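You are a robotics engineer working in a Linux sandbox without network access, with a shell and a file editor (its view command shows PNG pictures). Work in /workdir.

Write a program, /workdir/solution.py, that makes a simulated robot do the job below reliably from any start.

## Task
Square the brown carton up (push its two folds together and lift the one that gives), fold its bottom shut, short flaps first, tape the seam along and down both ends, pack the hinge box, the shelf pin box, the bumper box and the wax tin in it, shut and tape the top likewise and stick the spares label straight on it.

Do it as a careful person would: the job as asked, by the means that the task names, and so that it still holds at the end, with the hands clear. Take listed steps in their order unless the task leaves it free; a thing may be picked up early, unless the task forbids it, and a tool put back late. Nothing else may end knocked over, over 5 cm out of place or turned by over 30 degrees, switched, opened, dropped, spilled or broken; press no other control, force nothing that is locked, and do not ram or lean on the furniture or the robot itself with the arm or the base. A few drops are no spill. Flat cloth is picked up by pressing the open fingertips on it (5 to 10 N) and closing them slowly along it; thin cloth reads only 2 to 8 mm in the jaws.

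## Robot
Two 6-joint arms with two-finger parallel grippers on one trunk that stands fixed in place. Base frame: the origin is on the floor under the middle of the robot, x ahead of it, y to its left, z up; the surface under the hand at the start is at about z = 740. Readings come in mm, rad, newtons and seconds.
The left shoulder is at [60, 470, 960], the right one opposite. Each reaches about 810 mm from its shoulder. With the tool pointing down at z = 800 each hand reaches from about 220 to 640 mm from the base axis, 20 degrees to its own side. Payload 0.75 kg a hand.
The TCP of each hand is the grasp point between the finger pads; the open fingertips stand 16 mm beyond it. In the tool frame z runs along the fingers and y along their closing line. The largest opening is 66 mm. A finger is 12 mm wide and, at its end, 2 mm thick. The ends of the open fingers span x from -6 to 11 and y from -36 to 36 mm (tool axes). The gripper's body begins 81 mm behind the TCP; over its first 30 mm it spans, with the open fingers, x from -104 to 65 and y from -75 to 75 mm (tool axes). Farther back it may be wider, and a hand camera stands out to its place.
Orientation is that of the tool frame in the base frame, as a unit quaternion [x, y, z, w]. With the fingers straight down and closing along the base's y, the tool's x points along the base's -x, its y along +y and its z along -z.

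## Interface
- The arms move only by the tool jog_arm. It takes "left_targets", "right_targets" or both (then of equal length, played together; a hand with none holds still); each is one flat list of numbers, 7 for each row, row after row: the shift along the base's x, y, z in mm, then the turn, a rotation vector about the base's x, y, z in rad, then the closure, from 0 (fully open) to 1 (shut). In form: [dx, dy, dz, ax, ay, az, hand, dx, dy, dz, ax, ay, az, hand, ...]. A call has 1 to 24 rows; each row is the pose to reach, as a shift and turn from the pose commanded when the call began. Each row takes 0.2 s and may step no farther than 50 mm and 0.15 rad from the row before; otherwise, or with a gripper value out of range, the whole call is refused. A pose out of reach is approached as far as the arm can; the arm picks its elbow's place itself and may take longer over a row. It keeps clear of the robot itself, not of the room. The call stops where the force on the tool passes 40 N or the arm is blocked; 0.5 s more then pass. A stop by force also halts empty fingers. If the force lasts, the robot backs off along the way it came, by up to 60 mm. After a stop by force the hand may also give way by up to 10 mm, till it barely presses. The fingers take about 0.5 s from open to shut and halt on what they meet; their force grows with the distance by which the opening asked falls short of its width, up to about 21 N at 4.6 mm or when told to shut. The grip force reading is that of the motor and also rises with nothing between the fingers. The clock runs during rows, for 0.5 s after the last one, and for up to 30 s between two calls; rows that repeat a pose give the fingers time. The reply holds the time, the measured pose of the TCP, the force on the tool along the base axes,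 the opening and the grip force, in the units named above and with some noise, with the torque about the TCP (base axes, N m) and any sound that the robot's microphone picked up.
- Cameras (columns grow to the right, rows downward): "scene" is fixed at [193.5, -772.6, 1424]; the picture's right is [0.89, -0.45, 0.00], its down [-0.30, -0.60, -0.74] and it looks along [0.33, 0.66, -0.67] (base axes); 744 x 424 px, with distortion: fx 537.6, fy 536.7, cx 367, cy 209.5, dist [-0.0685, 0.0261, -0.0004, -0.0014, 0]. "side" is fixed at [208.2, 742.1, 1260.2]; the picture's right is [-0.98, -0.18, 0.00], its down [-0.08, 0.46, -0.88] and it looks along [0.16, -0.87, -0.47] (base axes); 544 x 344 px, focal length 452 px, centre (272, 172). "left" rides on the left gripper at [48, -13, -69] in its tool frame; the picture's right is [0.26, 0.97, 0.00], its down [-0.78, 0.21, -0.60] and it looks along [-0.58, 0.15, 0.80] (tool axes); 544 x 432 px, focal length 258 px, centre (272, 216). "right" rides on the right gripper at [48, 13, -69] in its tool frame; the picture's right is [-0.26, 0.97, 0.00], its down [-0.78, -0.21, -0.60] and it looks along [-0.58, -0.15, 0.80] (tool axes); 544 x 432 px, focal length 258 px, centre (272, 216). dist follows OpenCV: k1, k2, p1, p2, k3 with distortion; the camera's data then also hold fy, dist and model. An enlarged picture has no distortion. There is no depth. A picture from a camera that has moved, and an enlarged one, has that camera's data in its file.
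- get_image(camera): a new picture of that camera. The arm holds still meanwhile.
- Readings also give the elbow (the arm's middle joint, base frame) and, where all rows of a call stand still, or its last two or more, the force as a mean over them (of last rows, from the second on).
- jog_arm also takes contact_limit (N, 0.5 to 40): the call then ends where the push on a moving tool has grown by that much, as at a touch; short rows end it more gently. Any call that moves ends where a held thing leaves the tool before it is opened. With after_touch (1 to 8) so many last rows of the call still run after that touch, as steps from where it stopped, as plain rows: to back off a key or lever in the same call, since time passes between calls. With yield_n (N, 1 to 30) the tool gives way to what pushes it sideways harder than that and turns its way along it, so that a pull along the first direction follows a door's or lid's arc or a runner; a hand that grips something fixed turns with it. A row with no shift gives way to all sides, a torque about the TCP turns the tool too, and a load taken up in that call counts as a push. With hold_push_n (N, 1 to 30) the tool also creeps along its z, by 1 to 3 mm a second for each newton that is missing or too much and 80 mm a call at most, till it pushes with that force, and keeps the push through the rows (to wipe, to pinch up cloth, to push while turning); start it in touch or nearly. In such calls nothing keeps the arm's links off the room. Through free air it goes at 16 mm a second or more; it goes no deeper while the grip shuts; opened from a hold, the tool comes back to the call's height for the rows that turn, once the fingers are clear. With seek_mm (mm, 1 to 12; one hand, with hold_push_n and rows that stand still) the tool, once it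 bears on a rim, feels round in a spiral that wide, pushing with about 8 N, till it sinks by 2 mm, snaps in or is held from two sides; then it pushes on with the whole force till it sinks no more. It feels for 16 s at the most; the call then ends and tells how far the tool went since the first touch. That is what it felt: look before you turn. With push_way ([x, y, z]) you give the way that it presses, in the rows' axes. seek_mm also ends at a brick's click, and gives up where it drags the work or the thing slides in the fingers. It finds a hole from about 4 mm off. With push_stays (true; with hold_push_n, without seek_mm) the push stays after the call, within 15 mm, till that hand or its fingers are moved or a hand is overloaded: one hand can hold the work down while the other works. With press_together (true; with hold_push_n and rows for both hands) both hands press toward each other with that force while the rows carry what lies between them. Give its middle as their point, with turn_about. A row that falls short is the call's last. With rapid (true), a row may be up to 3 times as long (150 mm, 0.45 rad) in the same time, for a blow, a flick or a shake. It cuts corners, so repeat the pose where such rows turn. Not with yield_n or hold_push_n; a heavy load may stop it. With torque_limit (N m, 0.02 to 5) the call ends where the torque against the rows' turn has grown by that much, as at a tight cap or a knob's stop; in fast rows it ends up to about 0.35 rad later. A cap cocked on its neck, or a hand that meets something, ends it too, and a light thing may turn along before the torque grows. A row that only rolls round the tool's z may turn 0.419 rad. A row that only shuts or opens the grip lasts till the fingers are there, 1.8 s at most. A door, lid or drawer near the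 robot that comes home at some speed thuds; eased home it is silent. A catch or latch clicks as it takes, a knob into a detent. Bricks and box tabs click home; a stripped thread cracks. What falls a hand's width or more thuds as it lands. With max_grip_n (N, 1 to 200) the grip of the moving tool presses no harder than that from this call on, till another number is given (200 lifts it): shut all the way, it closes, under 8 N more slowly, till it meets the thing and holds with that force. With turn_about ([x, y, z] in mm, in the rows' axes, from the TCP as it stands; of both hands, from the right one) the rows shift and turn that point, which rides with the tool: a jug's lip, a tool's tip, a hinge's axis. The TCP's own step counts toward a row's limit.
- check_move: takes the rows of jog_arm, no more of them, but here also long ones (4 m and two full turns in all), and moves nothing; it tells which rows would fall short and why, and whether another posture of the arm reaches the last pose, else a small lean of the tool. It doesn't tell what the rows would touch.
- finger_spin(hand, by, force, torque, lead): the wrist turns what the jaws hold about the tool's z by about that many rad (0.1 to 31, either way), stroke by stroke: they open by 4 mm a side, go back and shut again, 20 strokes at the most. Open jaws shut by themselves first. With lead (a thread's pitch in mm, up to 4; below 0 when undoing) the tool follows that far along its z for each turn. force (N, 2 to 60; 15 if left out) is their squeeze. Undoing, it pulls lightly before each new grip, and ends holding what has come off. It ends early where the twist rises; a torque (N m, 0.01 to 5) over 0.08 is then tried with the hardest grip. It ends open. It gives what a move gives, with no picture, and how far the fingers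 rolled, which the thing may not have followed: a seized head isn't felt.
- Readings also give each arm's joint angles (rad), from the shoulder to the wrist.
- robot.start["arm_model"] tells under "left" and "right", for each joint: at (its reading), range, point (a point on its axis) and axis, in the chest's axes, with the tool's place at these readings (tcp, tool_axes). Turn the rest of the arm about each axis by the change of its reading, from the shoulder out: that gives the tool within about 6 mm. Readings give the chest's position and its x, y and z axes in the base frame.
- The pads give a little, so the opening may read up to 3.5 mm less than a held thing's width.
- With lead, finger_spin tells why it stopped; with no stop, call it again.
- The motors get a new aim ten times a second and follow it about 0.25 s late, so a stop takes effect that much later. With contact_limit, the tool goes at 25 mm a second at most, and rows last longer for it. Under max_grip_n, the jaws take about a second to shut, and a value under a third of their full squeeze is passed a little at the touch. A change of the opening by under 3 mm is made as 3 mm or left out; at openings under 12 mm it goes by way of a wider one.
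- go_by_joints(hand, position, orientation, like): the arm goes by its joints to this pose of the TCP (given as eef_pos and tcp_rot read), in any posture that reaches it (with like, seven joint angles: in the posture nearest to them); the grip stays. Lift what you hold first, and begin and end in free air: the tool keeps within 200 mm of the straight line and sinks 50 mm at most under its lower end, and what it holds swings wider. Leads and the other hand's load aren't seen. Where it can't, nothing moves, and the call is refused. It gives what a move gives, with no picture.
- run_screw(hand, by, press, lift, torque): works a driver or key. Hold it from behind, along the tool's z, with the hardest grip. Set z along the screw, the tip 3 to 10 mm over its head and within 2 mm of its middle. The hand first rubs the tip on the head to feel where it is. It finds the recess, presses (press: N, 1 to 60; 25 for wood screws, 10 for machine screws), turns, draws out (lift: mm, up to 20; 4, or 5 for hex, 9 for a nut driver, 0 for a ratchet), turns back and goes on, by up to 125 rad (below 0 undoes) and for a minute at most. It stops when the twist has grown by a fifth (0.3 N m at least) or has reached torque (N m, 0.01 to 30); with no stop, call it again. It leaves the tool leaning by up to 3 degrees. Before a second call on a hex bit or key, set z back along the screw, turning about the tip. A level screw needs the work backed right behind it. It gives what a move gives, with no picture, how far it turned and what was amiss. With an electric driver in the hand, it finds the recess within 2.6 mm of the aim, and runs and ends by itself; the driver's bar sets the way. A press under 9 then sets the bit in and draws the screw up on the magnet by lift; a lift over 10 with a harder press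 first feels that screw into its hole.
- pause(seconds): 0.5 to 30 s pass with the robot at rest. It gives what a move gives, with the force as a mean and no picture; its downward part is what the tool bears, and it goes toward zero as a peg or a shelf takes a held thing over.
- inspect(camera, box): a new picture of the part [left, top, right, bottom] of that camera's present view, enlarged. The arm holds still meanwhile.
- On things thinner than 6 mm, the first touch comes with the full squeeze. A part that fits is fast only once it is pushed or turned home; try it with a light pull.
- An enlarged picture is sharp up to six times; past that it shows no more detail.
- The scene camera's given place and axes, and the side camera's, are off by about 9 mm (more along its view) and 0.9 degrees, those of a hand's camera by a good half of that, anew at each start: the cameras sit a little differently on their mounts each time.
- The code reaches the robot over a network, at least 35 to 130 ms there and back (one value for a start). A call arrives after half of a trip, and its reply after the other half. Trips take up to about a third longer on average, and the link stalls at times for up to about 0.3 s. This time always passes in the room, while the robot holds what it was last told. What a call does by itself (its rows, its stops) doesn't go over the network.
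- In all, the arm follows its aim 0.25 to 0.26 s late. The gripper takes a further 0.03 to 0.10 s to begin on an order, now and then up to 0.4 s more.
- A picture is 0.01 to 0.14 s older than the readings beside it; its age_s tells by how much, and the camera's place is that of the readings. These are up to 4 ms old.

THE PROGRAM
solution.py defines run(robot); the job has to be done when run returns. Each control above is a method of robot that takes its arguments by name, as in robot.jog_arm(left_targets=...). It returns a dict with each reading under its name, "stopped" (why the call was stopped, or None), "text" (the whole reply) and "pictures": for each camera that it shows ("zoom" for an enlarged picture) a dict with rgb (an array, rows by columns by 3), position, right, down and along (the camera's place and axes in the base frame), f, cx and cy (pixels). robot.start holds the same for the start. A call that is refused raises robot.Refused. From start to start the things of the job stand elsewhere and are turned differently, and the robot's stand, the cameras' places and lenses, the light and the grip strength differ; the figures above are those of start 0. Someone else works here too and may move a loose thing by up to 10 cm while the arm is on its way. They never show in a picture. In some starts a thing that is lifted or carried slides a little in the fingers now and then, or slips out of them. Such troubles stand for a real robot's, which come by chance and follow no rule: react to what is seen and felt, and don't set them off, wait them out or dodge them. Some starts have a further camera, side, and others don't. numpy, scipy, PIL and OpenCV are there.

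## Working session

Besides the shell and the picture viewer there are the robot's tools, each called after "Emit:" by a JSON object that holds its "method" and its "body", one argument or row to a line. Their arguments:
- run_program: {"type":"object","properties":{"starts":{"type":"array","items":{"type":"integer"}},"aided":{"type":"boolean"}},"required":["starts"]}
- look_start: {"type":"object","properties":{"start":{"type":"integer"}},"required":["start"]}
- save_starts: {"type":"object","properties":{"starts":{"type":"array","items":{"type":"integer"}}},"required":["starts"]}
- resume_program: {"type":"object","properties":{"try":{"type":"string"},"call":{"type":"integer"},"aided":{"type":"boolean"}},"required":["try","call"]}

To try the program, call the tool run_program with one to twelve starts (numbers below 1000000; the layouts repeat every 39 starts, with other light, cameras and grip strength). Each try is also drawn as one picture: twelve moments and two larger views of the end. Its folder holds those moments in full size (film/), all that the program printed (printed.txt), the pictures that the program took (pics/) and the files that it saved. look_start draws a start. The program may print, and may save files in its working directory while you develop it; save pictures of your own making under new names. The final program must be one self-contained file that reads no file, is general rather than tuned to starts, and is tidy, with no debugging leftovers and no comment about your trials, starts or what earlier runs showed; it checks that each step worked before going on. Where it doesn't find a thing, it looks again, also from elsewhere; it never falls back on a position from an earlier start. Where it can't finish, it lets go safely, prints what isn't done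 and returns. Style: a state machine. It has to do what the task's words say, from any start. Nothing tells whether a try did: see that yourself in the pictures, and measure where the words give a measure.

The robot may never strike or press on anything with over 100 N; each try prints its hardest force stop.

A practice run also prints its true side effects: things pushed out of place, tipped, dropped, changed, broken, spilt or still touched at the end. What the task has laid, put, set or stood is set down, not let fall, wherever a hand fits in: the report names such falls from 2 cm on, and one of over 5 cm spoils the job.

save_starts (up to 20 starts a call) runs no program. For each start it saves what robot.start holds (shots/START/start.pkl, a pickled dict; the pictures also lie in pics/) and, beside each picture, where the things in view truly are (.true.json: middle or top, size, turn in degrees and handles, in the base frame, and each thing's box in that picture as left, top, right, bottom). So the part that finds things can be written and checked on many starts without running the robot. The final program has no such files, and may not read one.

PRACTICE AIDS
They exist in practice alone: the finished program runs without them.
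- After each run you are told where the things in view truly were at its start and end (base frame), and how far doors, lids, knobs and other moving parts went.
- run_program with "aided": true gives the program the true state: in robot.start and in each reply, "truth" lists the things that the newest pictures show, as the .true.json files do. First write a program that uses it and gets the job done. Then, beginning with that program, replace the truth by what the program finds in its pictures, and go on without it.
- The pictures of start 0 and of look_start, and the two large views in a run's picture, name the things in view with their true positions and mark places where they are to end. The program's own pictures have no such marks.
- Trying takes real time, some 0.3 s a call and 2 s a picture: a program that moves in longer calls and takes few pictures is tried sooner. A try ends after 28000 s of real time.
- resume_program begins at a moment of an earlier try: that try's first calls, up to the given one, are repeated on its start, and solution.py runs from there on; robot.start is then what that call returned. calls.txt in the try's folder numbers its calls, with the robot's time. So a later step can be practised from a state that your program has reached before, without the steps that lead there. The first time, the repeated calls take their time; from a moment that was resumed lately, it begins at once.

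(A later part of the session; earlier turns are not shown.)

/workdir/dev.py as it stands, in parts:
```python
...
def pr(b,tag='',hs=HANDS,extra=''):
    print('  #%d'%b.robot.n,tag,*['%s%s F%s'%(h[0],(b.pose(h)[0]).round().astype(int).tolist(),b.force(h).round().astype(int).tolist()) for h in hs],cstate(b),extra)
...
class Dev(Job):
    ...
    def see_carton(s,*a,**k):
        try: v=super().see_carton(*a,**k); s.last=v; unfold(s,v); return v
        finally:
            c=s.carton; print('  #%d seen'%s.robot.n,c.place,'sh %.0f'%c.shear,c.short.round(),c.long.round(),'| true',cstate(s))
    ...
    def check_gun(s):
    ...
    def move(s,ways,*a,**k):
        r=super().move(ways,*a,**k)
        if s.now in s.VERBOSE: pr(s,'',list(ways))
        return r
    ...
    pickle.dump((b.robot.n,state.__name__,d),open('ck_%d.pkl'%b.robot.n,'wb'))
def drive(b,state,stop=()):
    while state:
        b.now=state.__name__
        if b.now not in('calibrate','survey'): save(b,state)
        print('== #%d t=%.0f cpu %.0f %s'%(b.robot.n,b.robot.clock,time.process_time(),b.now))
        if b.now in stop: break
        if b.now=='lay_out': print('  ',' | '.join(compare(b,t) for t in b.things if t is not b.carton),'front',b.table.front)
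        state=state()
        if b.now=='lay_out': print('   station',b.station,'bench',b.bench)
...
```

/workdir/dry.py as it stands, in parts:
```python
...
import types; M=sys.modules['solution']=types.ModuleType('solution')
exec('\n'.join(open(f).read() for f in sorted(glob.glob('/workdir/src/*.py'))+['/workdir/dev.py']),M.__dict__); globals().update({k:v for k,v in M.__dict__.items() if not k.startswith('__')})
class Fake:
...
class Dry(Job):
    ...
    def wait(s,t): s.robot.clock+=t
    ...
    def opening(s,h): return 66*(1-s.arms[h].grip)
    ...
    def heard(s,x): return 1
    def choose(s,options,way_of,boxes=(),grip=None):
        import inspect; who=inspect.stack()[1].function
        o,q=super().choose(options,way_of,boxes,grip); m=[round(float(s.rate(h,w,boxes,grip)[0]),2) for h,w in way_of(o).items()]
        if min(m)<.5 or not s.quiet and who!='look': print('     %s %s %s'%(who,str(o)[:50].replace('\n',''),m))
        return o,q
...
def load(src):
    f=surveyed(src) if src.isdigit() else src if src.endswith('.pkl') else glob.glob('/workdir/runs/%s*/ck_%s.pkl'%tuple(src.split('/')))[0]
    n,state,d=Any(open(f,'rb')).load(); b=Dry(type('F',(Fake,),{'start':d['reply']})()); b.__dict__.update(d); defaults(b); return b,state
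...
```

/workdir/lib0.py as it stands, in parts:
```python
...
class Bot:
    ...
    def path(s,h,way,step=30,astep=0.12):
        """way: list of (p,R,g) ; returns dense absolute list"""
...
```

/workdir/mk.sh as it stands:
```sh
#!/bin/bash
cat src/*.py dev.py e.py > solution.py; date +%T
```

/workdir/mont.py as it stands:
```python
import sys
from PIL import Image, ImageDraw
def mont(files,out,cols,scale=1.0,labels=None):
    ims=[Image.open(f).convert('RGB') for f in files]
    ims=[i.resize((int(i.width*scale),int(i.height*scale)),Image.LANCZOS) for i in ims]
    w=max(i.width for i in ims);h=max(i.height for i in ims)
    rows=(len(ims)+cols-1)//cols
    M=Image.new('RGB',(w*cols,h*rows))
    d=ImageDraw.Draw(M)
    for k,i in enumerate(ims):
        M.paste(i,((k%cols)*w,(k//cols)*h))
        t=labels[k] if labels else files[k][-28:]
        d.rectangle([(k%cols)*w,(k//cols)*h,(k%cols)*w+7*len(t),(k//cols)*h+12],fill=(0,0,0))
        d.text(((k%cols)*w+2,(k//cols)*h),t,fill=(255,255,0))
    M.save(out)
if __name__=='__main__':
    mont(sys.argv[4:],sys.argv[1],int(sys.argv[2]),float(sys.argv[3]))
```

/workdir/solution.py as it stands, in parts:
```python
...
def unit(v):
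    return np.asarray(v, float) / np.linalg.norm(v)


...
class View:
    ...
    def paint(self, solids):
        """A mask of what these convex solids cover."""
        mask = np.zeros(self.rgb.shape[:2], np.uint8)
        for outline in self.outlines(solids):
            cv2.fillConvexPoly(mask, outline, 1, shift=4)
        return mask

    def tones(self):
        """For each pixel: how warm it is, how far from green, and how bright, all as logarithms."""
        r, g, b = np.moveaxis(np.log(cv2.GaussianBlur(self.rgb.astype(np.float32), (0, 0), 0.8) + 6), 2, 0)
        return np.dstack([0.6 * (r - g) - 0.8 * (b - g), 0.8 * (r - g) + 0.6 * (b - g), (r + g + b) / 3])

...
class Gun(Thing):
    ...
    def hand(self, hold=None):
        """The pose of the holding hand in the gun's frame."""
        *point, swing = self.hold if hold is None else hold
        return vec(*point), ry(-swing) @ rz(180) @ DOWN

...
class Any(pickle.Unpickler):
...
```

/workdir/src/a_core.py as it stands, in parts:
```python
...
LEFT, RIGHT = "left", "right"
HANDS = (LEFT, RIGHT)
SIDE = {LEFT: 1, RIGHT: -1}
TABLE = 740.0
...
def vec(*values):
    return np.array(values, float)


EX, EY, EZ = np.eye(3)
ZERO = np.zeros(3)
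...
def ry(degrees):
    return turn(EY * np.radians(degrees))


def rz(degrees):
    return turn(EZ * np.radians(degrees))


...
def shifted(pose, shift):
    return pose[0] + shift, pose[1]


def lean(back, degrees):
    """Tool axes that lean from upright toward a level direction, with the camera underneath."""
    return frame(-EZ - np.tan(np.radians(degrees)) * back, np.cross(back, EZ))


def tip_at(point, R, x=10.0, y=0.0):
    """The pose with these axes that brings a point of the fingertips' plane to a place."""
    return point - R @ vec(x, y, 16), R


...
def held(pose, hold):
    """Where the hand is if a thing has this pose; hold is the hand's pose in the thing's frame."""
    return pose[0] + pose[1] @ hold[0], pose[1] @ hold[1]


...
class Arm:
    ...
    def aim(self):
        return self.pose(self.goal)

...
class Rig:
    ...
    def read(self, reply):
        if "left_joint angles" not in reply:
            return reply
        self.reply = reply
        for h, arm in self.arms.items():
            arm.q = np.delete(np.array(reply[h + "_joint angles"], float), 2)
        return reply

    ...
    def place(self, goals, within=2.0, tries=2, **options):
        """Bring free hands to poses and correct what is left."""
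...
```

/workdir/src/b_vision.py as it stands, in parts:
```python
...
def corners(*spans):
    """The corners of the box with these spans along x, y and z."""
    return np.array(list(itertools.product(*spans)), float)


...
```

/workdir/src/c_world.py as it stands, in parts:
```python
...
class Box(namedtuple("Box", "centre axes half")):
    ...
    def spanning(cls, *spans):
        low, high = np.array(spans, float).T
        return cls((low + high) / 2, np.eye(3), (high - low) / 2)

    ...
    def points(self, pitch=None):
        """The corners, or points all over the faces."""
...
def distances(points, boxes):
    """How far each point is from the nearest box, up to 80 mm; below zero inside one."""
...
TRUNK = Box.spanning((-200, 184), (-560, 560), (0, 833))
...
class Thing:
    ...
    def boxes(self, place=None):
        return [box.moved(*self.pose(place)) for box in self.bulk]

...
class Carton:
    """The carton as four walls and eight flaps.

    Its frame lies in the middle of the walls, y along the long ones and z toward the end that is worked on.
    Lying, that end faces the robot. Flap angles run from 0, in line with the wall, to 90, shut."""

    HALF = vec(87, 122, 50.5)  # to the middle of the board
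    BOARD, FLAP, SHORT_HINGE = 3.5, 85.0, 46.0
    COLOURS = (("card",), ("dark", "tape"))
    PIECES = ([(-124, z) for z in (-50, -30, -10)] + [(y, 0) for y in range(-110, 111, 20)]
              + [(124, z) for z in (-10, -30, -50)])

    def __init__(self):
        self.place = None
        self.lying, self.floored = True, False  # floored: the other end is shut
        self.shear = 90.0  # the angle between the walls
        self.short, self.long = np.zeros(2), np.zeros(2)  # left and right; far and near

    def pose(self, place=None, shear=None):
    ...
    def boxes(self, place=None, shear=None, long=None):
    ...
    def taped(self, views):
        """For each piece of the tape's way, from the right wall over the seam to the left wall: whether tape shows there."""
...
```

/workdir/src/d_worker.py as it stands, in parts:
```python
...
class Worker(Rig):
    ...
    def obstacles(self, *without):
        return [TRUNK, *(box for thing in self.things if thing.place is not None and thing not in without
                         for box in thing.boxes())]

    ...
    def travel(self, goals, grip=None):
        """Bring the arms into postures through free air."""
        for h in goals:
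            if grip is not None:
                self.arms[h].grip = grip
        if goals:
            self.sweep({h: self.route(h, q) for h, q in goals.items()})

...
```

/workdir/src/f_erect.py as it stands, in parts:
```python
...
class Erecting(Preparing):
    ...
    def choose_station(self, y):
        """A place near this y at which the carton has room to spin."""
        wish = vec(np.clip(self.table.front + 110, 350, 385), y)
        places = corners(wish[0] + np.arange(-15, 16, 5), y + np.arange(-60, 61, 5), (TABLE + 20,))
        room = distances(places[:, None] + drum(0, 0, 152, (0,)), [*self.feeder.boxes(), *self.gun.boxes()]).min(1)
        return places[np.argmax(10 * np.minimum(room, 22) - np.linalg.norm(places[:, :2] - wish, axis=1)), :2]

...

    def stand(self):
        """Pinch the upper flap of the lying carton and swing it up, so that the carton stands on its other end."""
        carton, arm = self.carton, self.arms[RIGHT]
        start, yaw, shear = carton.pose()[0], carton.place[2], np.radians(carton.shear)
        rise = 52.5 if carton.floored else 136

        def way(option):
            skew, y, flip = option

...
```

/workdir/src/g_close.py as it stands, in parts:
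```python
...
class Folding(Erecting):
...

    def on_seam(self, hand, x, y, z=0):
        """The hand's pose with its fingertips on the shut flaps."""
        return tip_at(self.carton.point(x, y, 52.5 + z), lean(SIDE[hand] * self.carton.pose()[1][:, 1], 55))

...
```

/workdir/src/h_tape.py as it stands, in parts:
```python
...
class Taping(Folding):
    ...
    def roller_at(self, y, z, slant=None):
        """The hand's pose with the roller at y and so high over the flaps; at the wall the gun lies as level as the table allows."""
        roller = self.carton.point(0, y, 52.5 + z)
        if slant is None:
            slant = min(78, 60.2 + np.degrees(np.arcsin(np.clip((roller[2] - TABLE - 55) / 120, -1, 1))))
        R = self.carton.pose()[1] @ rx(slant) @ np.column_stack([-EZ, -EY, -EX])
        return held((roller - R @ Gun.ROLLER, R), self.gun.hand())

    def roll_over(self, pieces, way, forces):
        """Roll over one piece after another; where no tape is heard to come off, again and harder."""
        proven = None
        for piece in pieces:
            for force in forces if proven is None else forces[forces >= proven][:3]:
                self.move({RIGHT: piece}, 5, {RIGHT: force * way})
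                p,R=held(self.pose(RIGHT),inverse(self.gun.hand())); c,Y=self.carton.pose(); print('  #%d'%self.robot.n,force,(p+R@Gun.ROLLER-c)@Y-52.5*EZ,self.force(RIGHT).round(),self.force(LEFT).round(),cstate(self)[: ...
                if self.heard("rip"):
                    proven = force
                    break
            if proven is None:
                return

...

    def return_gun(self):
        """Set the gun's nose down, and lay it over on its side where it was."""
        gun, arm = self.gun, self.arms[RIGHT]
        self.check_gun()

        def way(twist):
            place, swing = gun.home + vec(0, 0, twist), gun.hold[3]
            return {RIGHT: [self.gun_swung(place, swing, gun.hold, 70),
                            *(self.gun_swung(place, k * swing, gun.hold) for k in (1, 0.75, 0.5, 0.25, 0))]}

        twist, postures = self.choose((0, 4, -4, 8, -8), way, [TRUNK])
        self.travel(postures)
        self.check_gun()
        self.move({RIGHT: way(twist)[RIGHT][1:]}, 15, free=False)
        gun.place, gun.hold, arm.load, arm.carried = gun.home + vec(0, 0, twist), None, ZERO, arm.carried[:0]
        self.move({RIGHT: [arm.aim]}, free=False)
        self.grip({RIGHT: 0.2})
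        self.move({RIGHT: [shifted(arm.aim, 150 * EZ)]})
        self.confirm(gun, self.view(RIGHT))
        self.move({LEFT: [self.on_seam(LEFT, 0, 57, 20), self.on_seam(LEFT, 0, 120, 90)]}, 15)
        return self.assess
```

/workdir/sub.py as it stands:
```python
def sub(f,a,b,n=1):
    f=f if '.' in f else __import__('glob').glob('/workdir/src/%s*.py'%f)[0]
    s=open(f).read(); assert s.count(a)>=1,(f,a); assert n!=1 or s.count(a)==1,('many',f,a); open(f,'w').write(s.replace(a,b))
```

View /workdir/v/a.png

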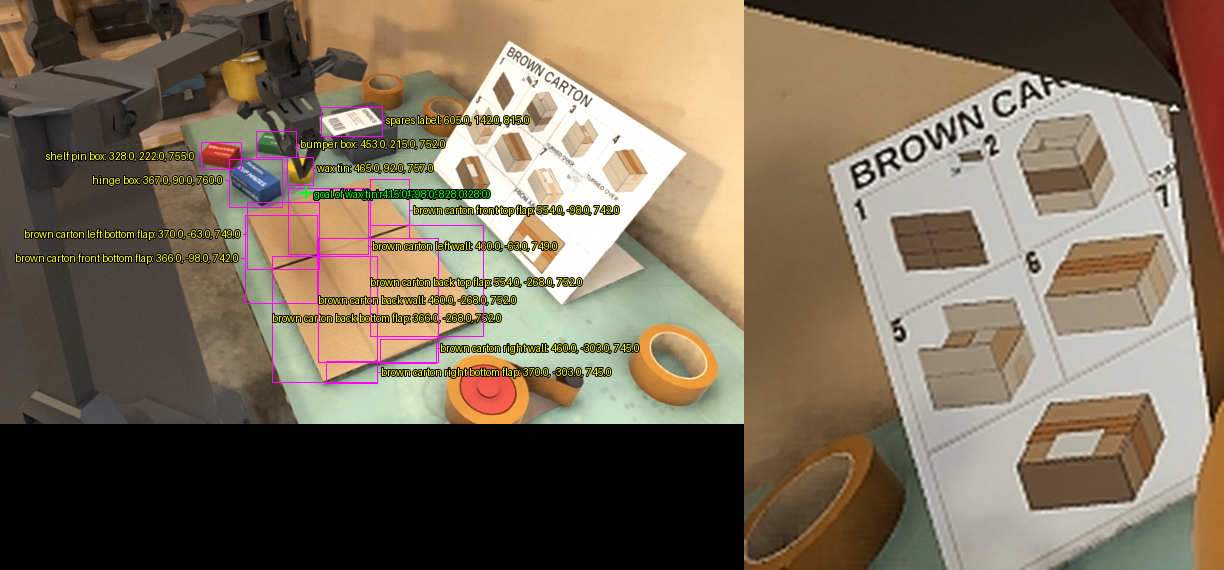

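```bash
cd /workdir && python3 - <<'E'
import sys; sys.path.insert(0,'.')
from sub import sub
s=open('src/h_tape.py').read()
a=s.index("    def roll_over(self"); e=s.index("    def return_gun(self")
s=s[:a]+'''    def press_on(self, pieces, way, forces):
        """Press the roller on one piece after another, at two spots and ever harder until tape is heard to come off.

        Between the pieces it is eased, as rolling under load drags the carton along."""
        for spots in pieces:
            for force, spot in itertools.product(forces, spots):
                self.move({RIGHT: [shifted(spot, -3 * way), spot, spot]}, 4, {RIGHT: np.outer((0, 0, 0.6, 1), force * way)})
                if self.heard("rip"):
                    forces = [f for f in forces if f >= force - 2]
                    break
            else:
                return

    def lay_tape(self):
        carton, at, toward = self.carton, self.roller_at, self.carton.pose()[1][:, 1]
        bare = [piece for piece, taped in zip(Carton.PIECES[:10], self.tape) if not taped]
        wall, seam = [z for y, z in bare if z], [y for y, z in bare if not z]
        self.check_gun()
        way = [at(-215, 30, 45), at(-175, -42), at(-136, -42), at(-136, -10), at(-112, 28, 15), at(14, 13, 15)]
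        self.travel(self.choose([0], lambda _: {RIGHT: way}, [TRUNK])[1])
        self.move({LEFT: [self.on_seam(LEFT, 0, 55, -2)]}, 1, {LEFT: -24 * EZ})
        if wall:
            self.check_gun()
            self.move({RIGHT: [at(-175, wall[0])]}, 20)
            self.place({RIGHT: at(-146, wall[0])})
            self.press_on([[at(-136, z), at(-136, z + 5)] for z in wall], toward, (4.5, 6, 7.5))
            carton.place[:2] += toward[:2] * np.clip((self.pose(RIGHT)[0] - self.arms[RIGHT].aim[0]) @ toward - 1, 0, 20)
            self.move({RIGHT: [at(-152, wall[-1] + 5), at(-150, 0), at(-140, 30, 45)]}, 15)
        if seam:
            self.move({RIGHT: [at(seam[0], 30, 15)]}, 15)
            self.check_gun()
            self.place({RIGHT: at(seam[0] - 2, 21, 15)}, step=5)
            self.press_on([[at(y - 2, 13, 15), at(y + 5, 13, 15)] for y in seam], -EZ, (6, 8, 10, 13))
            self.move({RIGHT: [shifted(self.pose(RIGHT), 30 * EZ), at(-20, 140, 15)]}, 22)
        self.move({RIGHT: [at(-200, 100, 15)]}, 25)
        return self.return_gun

'''+s[e:]
s=s.replace("(roller[2] - TABLE - 55) / 120","(roller[2] - TABLE - 57) / 120")
open('src/h_tape.py','w').write(s)
sub('c_',"for z in (-50, -30, -10)] + [(y, 0) for y in range(-110, 111, 20)]\n              + [(124, z) for z in (-10, -30, -50)])","for z in (-41, -26, -11)] + [(y, 0) for y in range(-110, 111, 20)]\n              + [(124, z) for z in (-11, -26, -41)])")
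sub('f_',"""    def stand(self):""",'''    def spin(self):
        """Give the standing carton half a turn: two fingertips push opposite walls, in two strokes."""
        carton = self.carton
        strokes = ((carton.place, vec(*self.station, -90), 89, 90), (vec(*self.station, 0), vec(*self.station, -90), 124, 60))
        height = carton.pose()[0][2] + 30

        def ways(style, stroke):
            start, end, half, arm = stroke

            def at(h, k, out=0, up=0):
                x, y, yaw = start + k * (end - start)
                point = vec(x, y, height + up) + SIDE[h] * rz(yaw) @ vec(-half - out - np.interp(yaw, (-45, 0), (0, 8)), arm, 0)
                return tip_at(point, lean(rz(style[h][0]) @ EY * SIDE[h], style[h][1]), -3)

            return {h: [at(h, 0, 20, 65), at(h, 0, 18), *(at(h, k / 9) for k in range(10)), at(h, 1, 20), at(h, 1, 20, 65)]
                    for h in HANDS}

        style, postures = {}, {}
        for h in HANDS:
            options = itertools.product((2 - 6 * SIDE[h], -12 * SIDE[h], 8 * SIDE[h]), (50, 42, 58, 35))
            style[h], posture = self.choose(options, lambda o: {h: sum((ways(dict.fromkeys(HANDS, o), s)[h] for s in strokes), [])},
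                                            self.obstacles(carton), 1)
            postures |= posture
        self.travel(postures, 1)
        for stroke in strokes:
            way = ways(style, stroke)
            self.move({h: way[h][:1] for h in HANDS})
            self.place({h: way[h][1] for h in HANDS}, 3)
            self.move({h: way[h][2:-1] for h in HANDS}, 12)
            self.move({h: way[h][-1:] for h in HANDS})
        carton.place = vec(*self.station, 0)
        return self.assess

    def roll(self):
        """Clamp the carton by its ends and roll it away from the robot, so that its open end faces the robot."""
        carton = self.carton
        start, fixed = carton.place, self.obstacles(carton)

        def pose(goal, angle, lift=0):
            x, y, yaw = start + angle / 90 * (goal - start)
            t = np.radians(angle)
            return vec(x, y, TABLE + 89 * np.sin(t) + 136 * np.cos(t) + lift), rz(yaw) @ ry(angle)

        def at(h, option, angle, lift=0, out=0):
            goal, twist, slant = option
            back = SIDE[h] * EY
            return held(pose(goal, angle, lift), tip_at(vec(-30, 0, 0) + (124 + out) * back, ry(-twist) @ lean(back, slant), -6))

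        def ways(option):
            return {h: [shifted(at(h, option, 0, 0, 30), 60 * EZ), at(h, option, 0, 0, 14), *(at(h, option, a, 14) for a in (0, 30, 60, 90)),
                        at(h, option, 90, -2, 22), shifted(at(h, option, 90, 0, 40), 90 * EZ)] for h in HANDS}

        def room(goal):
            body = Box.spanning((-89, 89), (-124, 124), (-136, 53)).points(30)
            return min(distances(p + body @ R.T, fixed).min() for p, R in (pose(goal, a) for a in (30, 60, 90)))

        goals = [goal for goal in corners((430, 410, 390), start[1] + vec(0, -20, 20, -40), (0,)) if room(goal) > 10]
        option, postures = self.choose(((goal, twist, slant) for slant in (76, 72) for goal in goals for twist in (45, 60, 30)),
                                       ways, fixed, 0)

        def squeeze(stages, step):
            self.move({h: [at(h, option, *stage[:3]) for stage in stages[1:]] for h in HANDS}, step,
                      {h: [-SIDE[h] * f * EY + 0.6 * (lift > 0) * EZ for _, lift, _, f in stages] for h in HANDS})

        self.travel(postures, 0)
        self.place({h: way[1] for h, way in ways(option).items()})
        squeeze([(0, 0, 0, f) for f in (0, 0, 3, 6, 9)], 6)
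        squeeze([(a, 14, 0, 9) for a in (0, *range(0, 91, 10))], 15)
        squeeze([(90, 14, 0, 9), *((90, -2, out, f) for out, f in ((0, 9), (0, 6.5), (0, 4), (0, 2), (0, 0), (3, 0), (8, 0), (22, 0)))], 6)
        self.move({h: way[-1:] for h, way in ways(option).items()})
        carton.place, carton.lying, carton.floored, carton.shear = option[0], True, True, 90
        carton.short, carton.long = np.zeros(2), np.zeros(2)
        self.station = self.choose_station(-190)
        return self.assess

    def stand(self):''')
sub('g_',"""    def on_seam(self""",'''    def flare(self):
        """Bend both long flaps out, so that a hand finds room in the mouth."""
        carton = self.carton
        angles = np.linspace(0, 85, 12)

        def at(h, style, angle, off=0, up=0):
            far, slant, y = style
            axes, cos, sin = carton.pose()[1], np.cos(np.radians(angle)), np.sin(np.radians(angle))
            side = (1 if h == far else -1) * axes[:, 0]
            inward = sin * EZ - cos * side
            tip = carton.point(0, SIDE[h] * y, 50.5 + up) + 87 * side + 68 * (sin * side + cos * EZ) + (2 + off + 6 * cos) * inward
            return tip_at(tip, lean(SIDE[h] * axes[:, 1], slant), np.interp(angle, (20, 60), (3, 10))), -3 * inward

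        def ways(style):
            return {h: [at(h, style, 0, 14, 60)[0], at(h, style, 0, 14)[0], *(at(h, style, a)[0] for a in angles[::2]),
                        at(h, style, 85)[0]] for h in HANDS}

        styles = [(far, slant, y) for y in (10, 35) for slant in (35, 45, 25) for far in (RIGHT, LEFT)]
        style, postures = self.choose(styles, ways, [*self.obstacles(carton), *carton.boxes()[6:]], 0.85)
        self.travel(postures, 0.85)
        self.place({h: way[1] for h, way in ways(style).items()}, 3)
        self.move({h: [at(h, style, a)[0] for a in angles] for h in HANDS}, 12,
                  {h: [ZERO, *(at(h, style, a)[1] for a in angles)] for h in HANDS})
        self.wait(10)
        self.move({h: [*(at(h, style, a)[0] for a in (70, 55, 40)), at(h, style, 35, 15, 60)[0]] for h in HANDS}, 15, free=False)
        carton.long = vec(-50, -50)
        return self.assess

    def on_seam(self''')
E
cat > src/z_job.py <<'E'


class Job(Taping):
    def assess(self):
        """Look at the carton and go on with the step that it needs."""
        carton = self.carton
        if self.flat.place is not None:
            return self.clear
        views = self.see_carton()
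        if carton.lying:
            return self.stand if carton.floored or carton.shear > 79 else self.square
        if carton.floored and self.unpacked():
            return self.flare if carton.long.max() > -30 else None
        if carton.long.min() < 80:
            return self.fold_short if carton.short.min() < 85 else self.fold_long
        self.tape = carton.taped(views)
        if not self.tape[:9].all():
            return self.hold_seam
        if not self.tape.all():
            return self.spin
        return None if carton.floored else self.roll

    def unpacked(self):
        return self.goods
E
python3 - <<'E'
s=open('/workdir/dev.py').read()
s=s.replace("def drive(b,state,stop=()):\n    while state:\n","def drive(b,state,stop=(),most=60):\n    while state and (most:=most-1)>=0:\n")
open('/workdir/dev.py','w').write(s)
E
cat > e.py <<'E'
def run(robot):
    b,s=start(robot,('089_start0',111)); drive(b,s,most=16)
E
./mk.sh
```

```text
11:43:44
```

Emit:
{"method": "resume_program", "body": {
  "try": "089_start0",
  "call": 111,
  "aided": true
}}

```text
start 0: the program ran to its end; ended at 506 s after 145 calls; force stops 0; side effects: none; picture: runs/096_start0/film.png
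truly, at the start (base frame, mm): brown carton middle [460.0, -98.0, 742.0], turned -90.0 degrees; hinge box middle [367.0, 90.0, 760.0], turned -70.0 degrees; brown carton inside top [415.0, -98.0, 828.0], turned -90.0 degrees; shelf pin box middle [328.0, 222.0, 755.0], turned 138.0 degrees; bumper box middle [453.0, 215.0, 752.0], turned 140.0 degrees; wax tin middle [465.0, 92.0, 757.0], turned -99.0 degrees; spares label middle [605.0, 142.0, 815.0], turned -90.0 degrees; brown carton back bottom flap middle [366.0, -268.0, 752.0], turned to 0.0 degrees (shut 90.0, open 0.0); brown carton front bottom flap middle [366.0, -98.0, 742.0], turned to 0.0 degrees (shut 90.0, open 0.0); brown carton back wall middle [460.0, -268.0, 752.0], turned to 178.0 degrees (shut 90.0, open 0.0); brown carton left bottom flap middle [370.0, -63.0, 749.0], turned to 0.0 degrees (shut 90.0, open 0.0); brown carton right bottom flap middle [370.0, -303.0, 745.0], turned to -0.0 degrees (shut 90.0, open 0.0); brown carton left wall middle [460.0, -63.0, 749.0], turned to 2.0 degrees (shut 90.0, open 0.0); brown carton right wall middle [460.0, -303.0, 745.0], turned to 2.0 degrees (shut 90.0, open 0.0); brown carton back top flap middle [554.0, -268.0, 752.0], turned to 0.0 degrees (shut 90.0, open 0.0); brown carton front top flap middle [554.0, -98.0, 742.0], turned to 0.0 degrees (shut 90.0, open 0.0)
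truly, at the end (base frame, mm): brown carton middle [360.0, -68.0, 792.0], turned 61.0 degrees; hinge box middle [400.0, 152.0, 760.0], turned 149.0 degrees; shelf pin box middle [328.0, 222.0, 755.0], turned 138.0 degrees; bumper box middle [453.0, 215.0, 752.0], turned 140.0 degrees; wax tin middle [489.0, 286.0, 757.0], turned -99.0 degrees; spares label middle [605.0, 142.0, 815.0], turned -90.0 degrees; brown carton left top flap middle [375.0, -219.0, 882.0], turned to 1.0 degrees (shut 90.0, open 0.0); brown carton right top flap middle [494.0, -7.0, 882.0], turned to 0.7 degrees (shut 90.0, open 0.0); brown carton front top flap middle [361.0, -68.0, 886.0], turned to 1.1 degrees (shut 90.0, open 0.0); brown carton back top flap middle [498.0, -153.0, 885.0], turned to 15.1 degrees (shut 90.0, open 0.0); brown carton left wall middle [374.0, -219.0, 792.0], turned to 92.0 degrees (shut 90.0, open 0.0); brown carton right wall middle [494.0, -7.0, 792.0], turned to 92.0 degrees (shut 90.0, open 0.0); brown carton left bottom flap middle [397.0, -182.0, 746.0], turned to 90.3 degrees (shut 90.0, open 0.0); brown carton back wall middle [508.0, -158.0, 792.0], turned to 88.0 degrees (shut 90.0, open 0.0); brown carton right bottom flap middle [471.0, -44.0, 746.0], turned to 90.1 degrees (shut 90.0, open 0.0); red tape gun middle [473.0, -528.0, 769.0], turned 11.0 degrees
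truly, parts that move: brown carton back bottom flap turns from 90 (shut) to 0 (open) degrees: 0 at the start, 0 to 90.4 on the way, 90.3 at the end; brown carton front bottom flap turns from 90 (shut) to 0 (open) degrees: 0 at the start, 0 to 90.4 on the way, 90.2 at the end; brown carton back wall turns from 90 (shut) to 0 (open) degrees: 178 at the start, 88 to 178 on the way, 88 at the end; brown carton left bottom flap turns from 90 (shut) to 0 (open) degrees: 0 at the start, 0 to 93.4 on the way, 90.3 at the end; brown carton right bottom flap turns from 90 (shut) to 0 (open) degrees: -0 at the start, -0 to 93.2 on the way, 90.1 at the end; brown carton left wall turns from 90 (shut) to 0 (open) degrees: 2 at the start, 2 to 92 on the way, 92 at the end; brown carton right wall turns from 90 (shut) to 0 (open) degrees: 2 at the start, 2 to 92 on the way, 92 at the end; brown carton back top flap turns from 90 (shut) to 0 (open) degrees: 0 at the start, 0 to 15.9 on the way, 15.1 at the end
 -18.3  16.5  47.5] centre err [5.  1.7 3.6] tilt 90/90 yaw 94/92
  #128 heard: rip
  #129 heard: rip
  #130 heard: rip
  #131 heard: rip
  #132 heard: rip
  #133 heard: rip
  #134 heard: rip
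  #135 heard: snap
== #136 t=267 cpu 2 return_gun
  #137 hold [-59.  -17.9  16.8  48.2] centre err [8.7 1.5 1.7] tilt 91/90 yaw 89/92
  #139 hold [-57.5 -18.7  16.8  49.2] centre err [8.1 3.6 2.6] tilt 51/50 yaw 11/11
  #144 confirm True tape [481, -524, 12] err [5.6 3.6] 1
== #145 t=284 cpu 2 assess
   taped ##########.....###
  #149 seen [ 379.  -152.8    1.5] sh 92 [90. 90.] [90. 88.] | true c[376, -155, 876] y1.2 bBf=90 fBf=90 lBf=93 lw=92 rBf=93
== #149 t=292 cpu 3 spin
== #162 t=320 cpu 3 assess
   taped ........##########
  #165 seen [ 360. -151.    1.] sh 91 [90. 90.] [90. 90.] | true c[358, -154, 876] y0.7 bBf=90 fBf=90 lBf=93 lw=92 rBf=93
== #165 t=322 cpu 4 hold_seam
== #169 t=328 cpu 4 fetch_gun
   taped ........#######...
  #171 seen [ 362.5 -152.     0. ] sh 94 [90. 90.] [90. 90.] | true c[358, -154, 876] y0.7 bBf=90 fBf=90 lBf=93 rBf=93
  #174 confirm True tape [481, -524, 12] err [5.6 4.2] 1
== #179 t=347 cpu 5 lay_tape
  #180 hold [-56.1 -17.9  18.9  49.5] centre err [7.1 3.8 1.6] tilt 51/50 yaw 12/12
  #184 hold [-56.6 -17.9  18.   48. ] centre err [6.2 0.6 2. ] tilt 88/90 yaw 94/91
  #187 heard: rip
  #188 heard: rip
  #189 heard: rip
  #192 hold [-55.8 -18.7  17.5  47.8] centre err [5.  2.5 3.1] tilt 89/90 yaw 92/90
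  #195 heard: rip
  #196 heard: rip
  #197 heard: rip
  #198 heard: rip
  #199 heard: rip
  #200 heard: snap
== #201 t=389 cpu 6 return_gun
  #202 hold [-57.4 -18.6  18.8  47.8] centre err [8.2 1.4 2.1] tilt 90/90 yaw 88/89
  #204 hold [-54.6 -18.4  17.2  50.2] centre err [7.9 4.1 2.3] tilt 51/50 yaw 11/11
  #209 confirm True tape [479, -525, 12] err [5.8 3.3] 1
== #210 t=406 cpu 6 assess
   taped ##################
  #214 seen [ 359.5 -152.     1. ] sh 92 [90. 90.] [90. 88.] | true c[358, -154, 876] y0.7 bBf=90 fBf=90 lBf=93 lw=92 rBf=93
== #214 t=414 cpu 7 roll
== #226 t=441 cpu 7 assess
  #229 seen [ 429.5 -147.5   -0.8] sh 90 [0. 0.] [0. 0.] | true c[428, -152, 829] y-1.2 bBf=90 lBf=93 lw=92 rBf=91
== #229 t=444 cpu 8 stand
== #243 t=476 cpu 8 assess
  #246 seen [ 430.5 -111.5   -1. ] sh 90 [0. 0.] [ 4. 48.] | true c[474, -118, 829] y-1.6 bBf=90 btf=4 lw=92 rBf=91
== #246 t=480 cpu 9 flare
== #253 t=503 cpu 9 assess
  #256 seen [ 438.5 -108.5  -29.5] sh 90 [0. 0.] [16.  0.] | true c[434, -113, 792] y-29.5 btf=15 lBf=90 lw=92 rBf=90
```

```bash
cd /workdir; head -22 runs/096_start0/printed.txt | cut -c1-160; sed -n '226,246p' runs/096_start0/calls.txt | cut -c1-200; ls runs/096_start0/film; python3 mont.py v/a.png 2 1 $(ls runs/096_start0/film/*.png | tail -4)
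```

```text
== #111 t=0 cpu 1 lay_tape
  #112 hold [-58.2 -18.   17.5  50. ] centre err [7.6 4.4 1. ] tilt 51/50 yaw 11/11
  #116 hold [-58.8 -17.6  17.5  47.5] centre err [6.4 1.  2. ] tilt 87/89 yaw 98/95
  #120 heard: rip
  #121 heard: rip
  #122 heard: rip
  #125 hold [-57.8 -18.3  16.5  47.5] centre err [5.  1.7 3.6] tilt 90/90 yaw 94/92
  #128 heard: rip
  #129 heard: rip
  #130 heard: rip
  #131 heard: rip
  #132 heard: rip
  #133 heard: rip
  #134 heard: rip
  #135 heard: snap
== #136 t=267 cpu 2 return_gun
  #137 hold [-59.  -17.9  16.8  48.2] centre err [8.7 1.5 1.7] tilt 91/90 yaw 89/92
  #139 hold [-57.5 -18.7  16.8  49.2] centre err [8.1 3.6 2.6] tilt 51/50 yaw 11/11
  #144 confirm True tape [481, -524, 12] err [5.6 3.6] 1
== #145 t=284 cpu 2 assess
   taped ##########.....###
  #149 seen [ 379.  -152.8    1.5] sh 92 [90. 90.] [90. 88.] | true c[376, -155, 876] y1.2 bBf=90 fBf=90 lBf=93 lw=92 rBf=93
226 440.6 s jog_arm
227 443.6 s jog_arm
228 443.6 s get_image
229 443.7 s get_image
230 448.1 s jog_arm
231 449.2 s jog_arm
232 453.6 s jog_arm
233 459.3 s jog_arm
234 462.3 s jog_arm
235 463.2 s jog_arm
236 464.2 s jog_arm
237 465.2 s jog_arm
238 466.6 s jog_arm
239 467.5 s jog_arm
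240 468.7 s jog_arm
241 473.9 s jog_arm
242 475.0 s jog_arm
243 476.2 s jog_arm
244 479.8 s jog_arm
245 479.9 s get_image
246 479.9 s get_image
00_215s.png
01_228s.png
02_255s.png
03_273s.png
04_305s.png
05_322s.png
06_358s.png
07_380s.png
08_422s.png
09_448s.png
10_500s.png
11_506s.png
```

View /workdir/v/a.png

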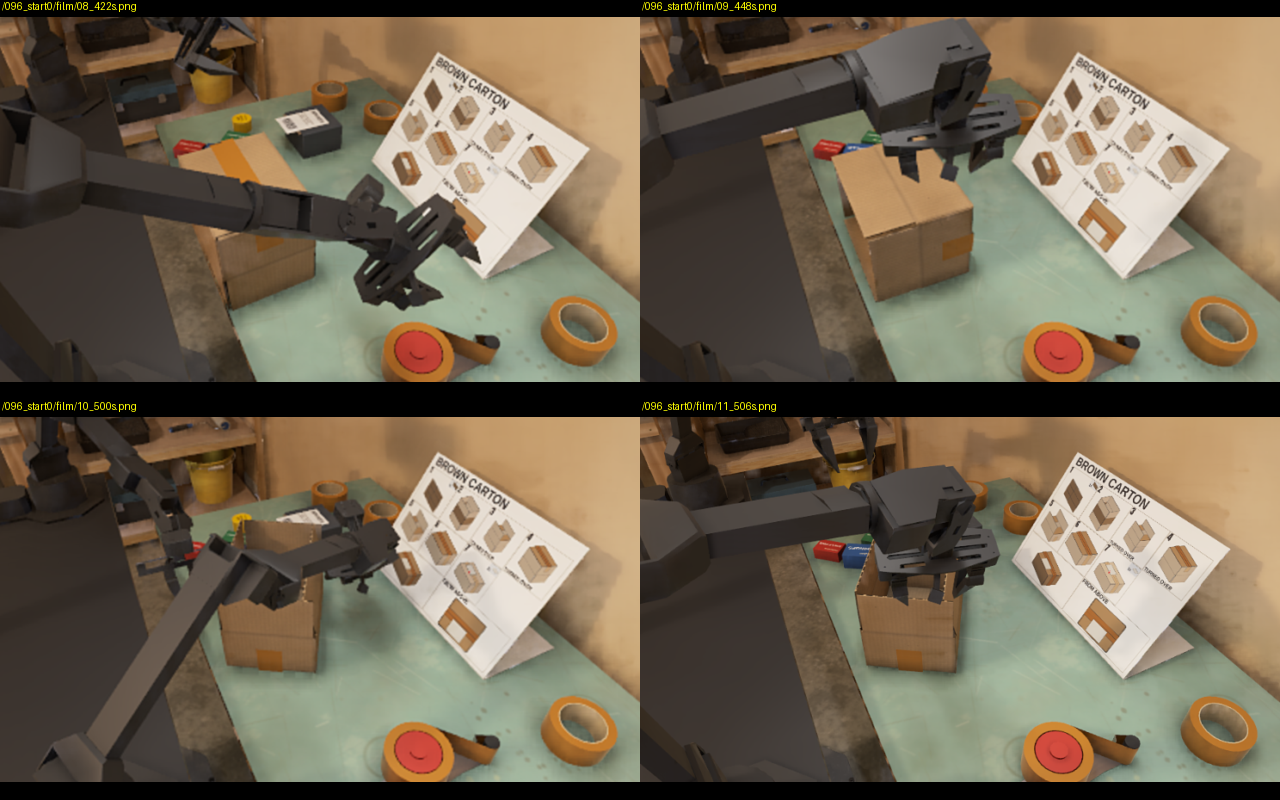

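```bash
cd /workdir && cat > e.py <<'E'
def run(robot):
    b,s=start(robot,('096_start0',229)); Dev.VERBOSE=('stand',)
    f=b.follow
    def g(tracks,*a,**k):
        r=f(tracks,*a,**k); pr(b,'follow',list(tracks),extra=str(b.arms[RIGHT].q.round(2))+str(b.opening(RIGHT))); return r
    b.follow=g; Dev.VERBOSE=()
    c=b.choose
    def h(*a,**k):
        r=c(*a,**k); print('choose',r); return r
    b.choose=h
    b.now='stand'; s()
E
./mk.sh
```

```text
11:59:20
```

Emit:
{"method": "resume_program", "body": {
  "try": "096_start0",
  "call": 229,
  "aided": true
}}

```text
start 0: the program ran to its end; ended at 474 s after 12 calls; force stops 0; side effects: spares back is still touched; picture: runs/097_start0/film.png
truly, at the start (base frame, mm): brown carton middle [460.0, -98.0, 742.0], turned -90.0 degrees; hinge box middle [367.0, 90.0, 760.0], turned -70.0 degrees; brown carton inside top [415.0, -98.0, 828.0], turned -90.0 degrees; shelf pin box middle [328.0, 222.0, 755.0], turned 138.0 degrees; bumper box middle [453.0, 215.0, 752.0], turned 140.0 degrees; wax tin middle [465.0, 92.0, 757.0], turned -99.0 degrees; spares label middle [605.0, 142.0, 815.0], turned -90.0 degrees; brown carton back bottom flap middle [366.0, -268.0, 752.0], turned to 0.0 degrees (shut 90.0, open 0.0); brown carton front bottom flap middle [366.0, -98.0, 742.0], turned to 0.0 degrees (shut 90.0, open 0.0); brown carton back wall middle [460.0, -268.0, 752.0], turned to 178.0 degrees (shut 90.0, open 0.0); brown carton left bottom flap middle [370.0, -63.0, 749.0], turned to 0.0 degrees (shut 90.0, open 0.0); brown carton right bottom flap middle [370.0, -303.0, 745.0], turned to -0.0 degrees (shut 90.0, open 0.0); brown carton left wall middle [460.0, -63.0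, 749.0], turned to 2.0 degrees (shut 90.0, open 0.0); brown carton right wall middle [460.0, -303.0, 745.0], turned to 2.0 degrees (shut 90.0, open 0.0); brown carton back top flap middle [554.0, -268.0, 752.0], turned to 0.0 degrees (shut 90.0, open 0.0); brown carton front top flap middle [554.0, -98.0, 742.0], turned to 0.0 degrees (shut 90.0, open 0.0)
truly, at the end (base frame, mm): brown carton middle [474.0, -117.0, 742.0], turned 87.0 degrees; hinge box middle [400.0, 152.0, 760.0], turned 149.0 degrees; brown carton inside top [519.0, -119.0, 828.0], turned 87.0 degrees; shelf pin box middle [328.0, 222.0, 755.0], turned 138.0 degrees; bumper box middle [453.0, 215.0, 752.0], turned 140.0 degrees; wax tin middle [489.0, 286.0, 757.0], turned -99.0 degrees; spares label middle [605.0, 142.0, 815.0], turned -90.0 degrees; brown carton left wall middle [468.0, -242.0, 828.0], turned to 91.9 degrees (shut 90.0, open 0.0); brown carton left bottom flap middle [515.0, -201.0, 830.0], turned to 92.1 degrees (shut 90.0, open 0.0); brown carton back wall middle [474.0, -123.0, 915.0], turned to 88.1 degrees (shut 90.0, open 0.0); brown carton left top flap middle [378.0, -237.0, 828.0], turned to 0.7 degrees (shut 90.0, open 0.0); brown carton back bottom flap middle [524.0, -125.0, 872.0], turned to 90.3 degrees (shut 90.0, open 0.0); brown carton back top flap middle [380.0, -118.0, 912.0], turned to 4.6 degrees (shut 90.0, open 0.0); brown carton front bottom flap middle [525.0, -120.0, 785.0], turned to 90.3 degrees (shut 90.0, open 0.0); brown carton front top flap middle [381.0, -112.0, 742.0], turned to 0.9 degrees (shut 90.0, open 0.0); brown carton right top flap middle [390.0, 6.0, 828.0], turned to 0.6 degrees (shut 90.0, open 0.0)
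truly, parts that move: brown carton back bottom flap turns from 90 (shut) to 0 (open) degrees: 0 at the start, 0 to 90.4 on the way, 90.3 at the end; brown carton front bottom flap turns from 90 (shut) to 0 (open) degrees: 0 at the start, 0 to 90.4 on the way, 90.3 at the end; brown carton back wall turns from 90 (shut) to 0 (open) degrees: 178 at the start, 88 to 178 on the way, 88.1 at the end; brown carton left bottom flap turns from 90 (shut) to 0 (open) degrees: 0 at the start, 0 to 93.4 on the way, 92.1 at the end; brown carton right bottom flap turns from 90 (shut) to 0 (open) degrees: -0 at the start, -0 to 93.2 on the way, 91 at the end; brown carton left wall turns from 90 (shut) to 0 (open) degrees: 2 at the start, 2 to 92 on the way, 91.9 at the end; brown carton right wall turns from 90 (shut) to 0 (open) degrees: 2 at the start, 2 to 92 on the way, 91.9 at the end; brown carton back top flap turns from 90 (shut) to 0 (open) degrees: 0 at the start, 0 to 15.7 on the way, 4.6 at the end
choose ((55, 0, -1), {'right': array([ 0.8,  0.4,  2.8, -0.1, -1.6, -1.6])})
  #230 follow l[588, 176, 1330] F[7, -3, 1] c[428, -152, 829] y-1.2 bBf=90 fBf=90 lBf=93 lw=92 rBf=91 [ 0.1 -0.1  1.7 -2.7 -1.4  1.8]65.7
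  #231 follow l[618, 255, 1332] F[-3, 1, -2] c[428, -152, 829] y-1.2 bBf=90 fBf=90 lBf=93 lw=92 rBf=91 [ 0.1 -0.1  1.7 -2.7 -1.4  1.8]65.7
  #232 follow l[385, 474, 1121] F[6, 0, 3] c[428, -152, 829] y-1.2 bBf=90 fBf=90 lBf=93 lw=92 rBf=91 [ 0.1 -0.1  1.7 -2.7 -1.4  1.8]65.7
  #234 follow r[281, -187, 920] F[1, 1, 6] c[427, -150, 832] y1.4 tilt5 bBf=90 btf=14 ftf=5 lBf=93 lw=92 rBf=91 [ 0.8  0.4  2.8 -0.1 -1.6 -1.6]44.6
  #235 follow r[281, -190, 914] F[0, 4, 6] c[427, -151, 832] y1.9 tilt5 bBf=90 btf=16 ftf=5 lBf=93 lw=92 rBf=91 [ 0.8  0.4  2.8 -0.1 -1.6 -1.6]44.6
  #236 follow r[317, -151, 915] F[-3, -4, 5] c[466, -123, 832] y-2.3 tilt5 bBf=90 btf=15 ftf=5 lBf=93 lw=92 [ 0.8  0.4  2.6 -0.  -1.4 -1.6]44.8
  #237 follow r[316, -146, 916] F[-2, -3, 6] c[467, -120, 832] y-2.8 tilt5 bBf=90 btf=14 ftf=5 lBf=92 lw=92 [ 0.8  0.4  2.6 -0.  -1.4 -1.6]45.0
  #239 follow r[476, -183, 934] F[-4, 0, 20] c[474, -120, 829] y-2.8 bBf=90 btf=5 fBf=90 lBf=92 lw=92 rBf=91 [ 0.2  0.4  1.8 -1.9 -1.   1.1]0.0
  #241 follow r[469, -242, 935] F[3, 1, 13] c[474, -120, 828] y-2.8 bBf=90 btf=5 fBf=90 lBf=92 lw=92 rBf=91 [ 0.1  0.4  1.8 -2.  -1.1  1.1]33.1
```

```bash
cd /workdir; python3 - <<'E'
import glob,sys,numpy as np
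sys.path.insert(0,'.')
import solution as S
from solution import *
for f in sorted(glob.glob('runs/096_start0/top_*.pkl')):
    views,c=S.Any(open(f,'rb')).load(); print(f)
    axes=c.pose()[1]
    for v in views:
        T=v.tones()-v.arm.table_tone; out=[]
        for y,z in c.PIECES:
            normal,along=(np.sign(y)*axes[:,1],EZ) if z else (EZ,axes[:,1])
            if unit(v.at-c.point(0,y,52.5+z))@normal<.3: out.append('   -   '); continue
            m=[]
            for x in (0,-45,45):
                patch=c.point(x,y,52.5+z)+corners((-12,12),(-3,3))@[axes[:,0],along]
                k=v.paint([patch])>0; k&=~v.hidden
                m.append(np.median(T[k],0) if k.any() else np.full(3,np.nan))
            out.append('%3.0f/%3.0f'%(100*m[0][0],100*(m[1][0]+m[2][0])/2))
        print(v.arm.hand[0],' '.join(out))
E
python3 mont.py v/a.png 3 1 runs/096_start0/top_*.png
```

```text
runs/096_start0/top_149.pkl
l    -       -       -     79/ 33  82/ 33  85/ 33  85/ 33  84/ 33  83/ 33  80/ 33  33/ 33  33/ 34  33/ 34  33/ 34  34/ 34  55/ 55  57/ 56  57/ 57
r  60/ 40  61/ 39  63/ 38  84/ 32  88/ 34  90/ 34  92/ 34  93/ 34  94/ 34  95/ 34  34/ 34  34/ 35  34/ 35  34/ 35  34/ 35    -       -       -   
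runs/096_start0/top_165.pkl
l    -       -       -     34/ 33  34/ 34  35/ 34  34/ 34  36/ 34  87/ 34  86/ 34  84/ 35  82/ 35  76/ 36  65/ 36  56/ 35  84/ 58  82/ 60  80/ 60
r  42/ 36  42/ 37  40/ 38  35/ 32  34/ 33  35/ 33  34/ 34  34/ 34  96/ 34  96/ 34  97/ 34  97/ 35  98/ 35  98/ 36  99/ 35    -       -       -   
runs/096_start0/top_171.pkl
r  42/ 40  42/ 41  41/ 39  32/ 33  32/ 34  32/ 34  32/ 34  32/ 34  95/ 34  96/ 34  97/ 34  99/ 35  99/ 35  99/ 32  99/ 18    -       -       -   
runs/096_start0/top_214.pkl
l    -       -       -     83/ 35  84/ 35  85/ 35  86/ 35  85/ 35  84/ 35  83/ 35  81/ 36  77/ 36  73/ 36  68/ 36  64/ 35  83/ 59  80/ 61  78/ 60
r  56/ 35  57/ 36  58/ 38  83/ 33  87/ 34  90/ 34  91/ 34  92/ 34  93/ 34  94/ 34  95/ 35  96/ 35  97/ 35  97/ 36  98/ 35    -       -       -   
```

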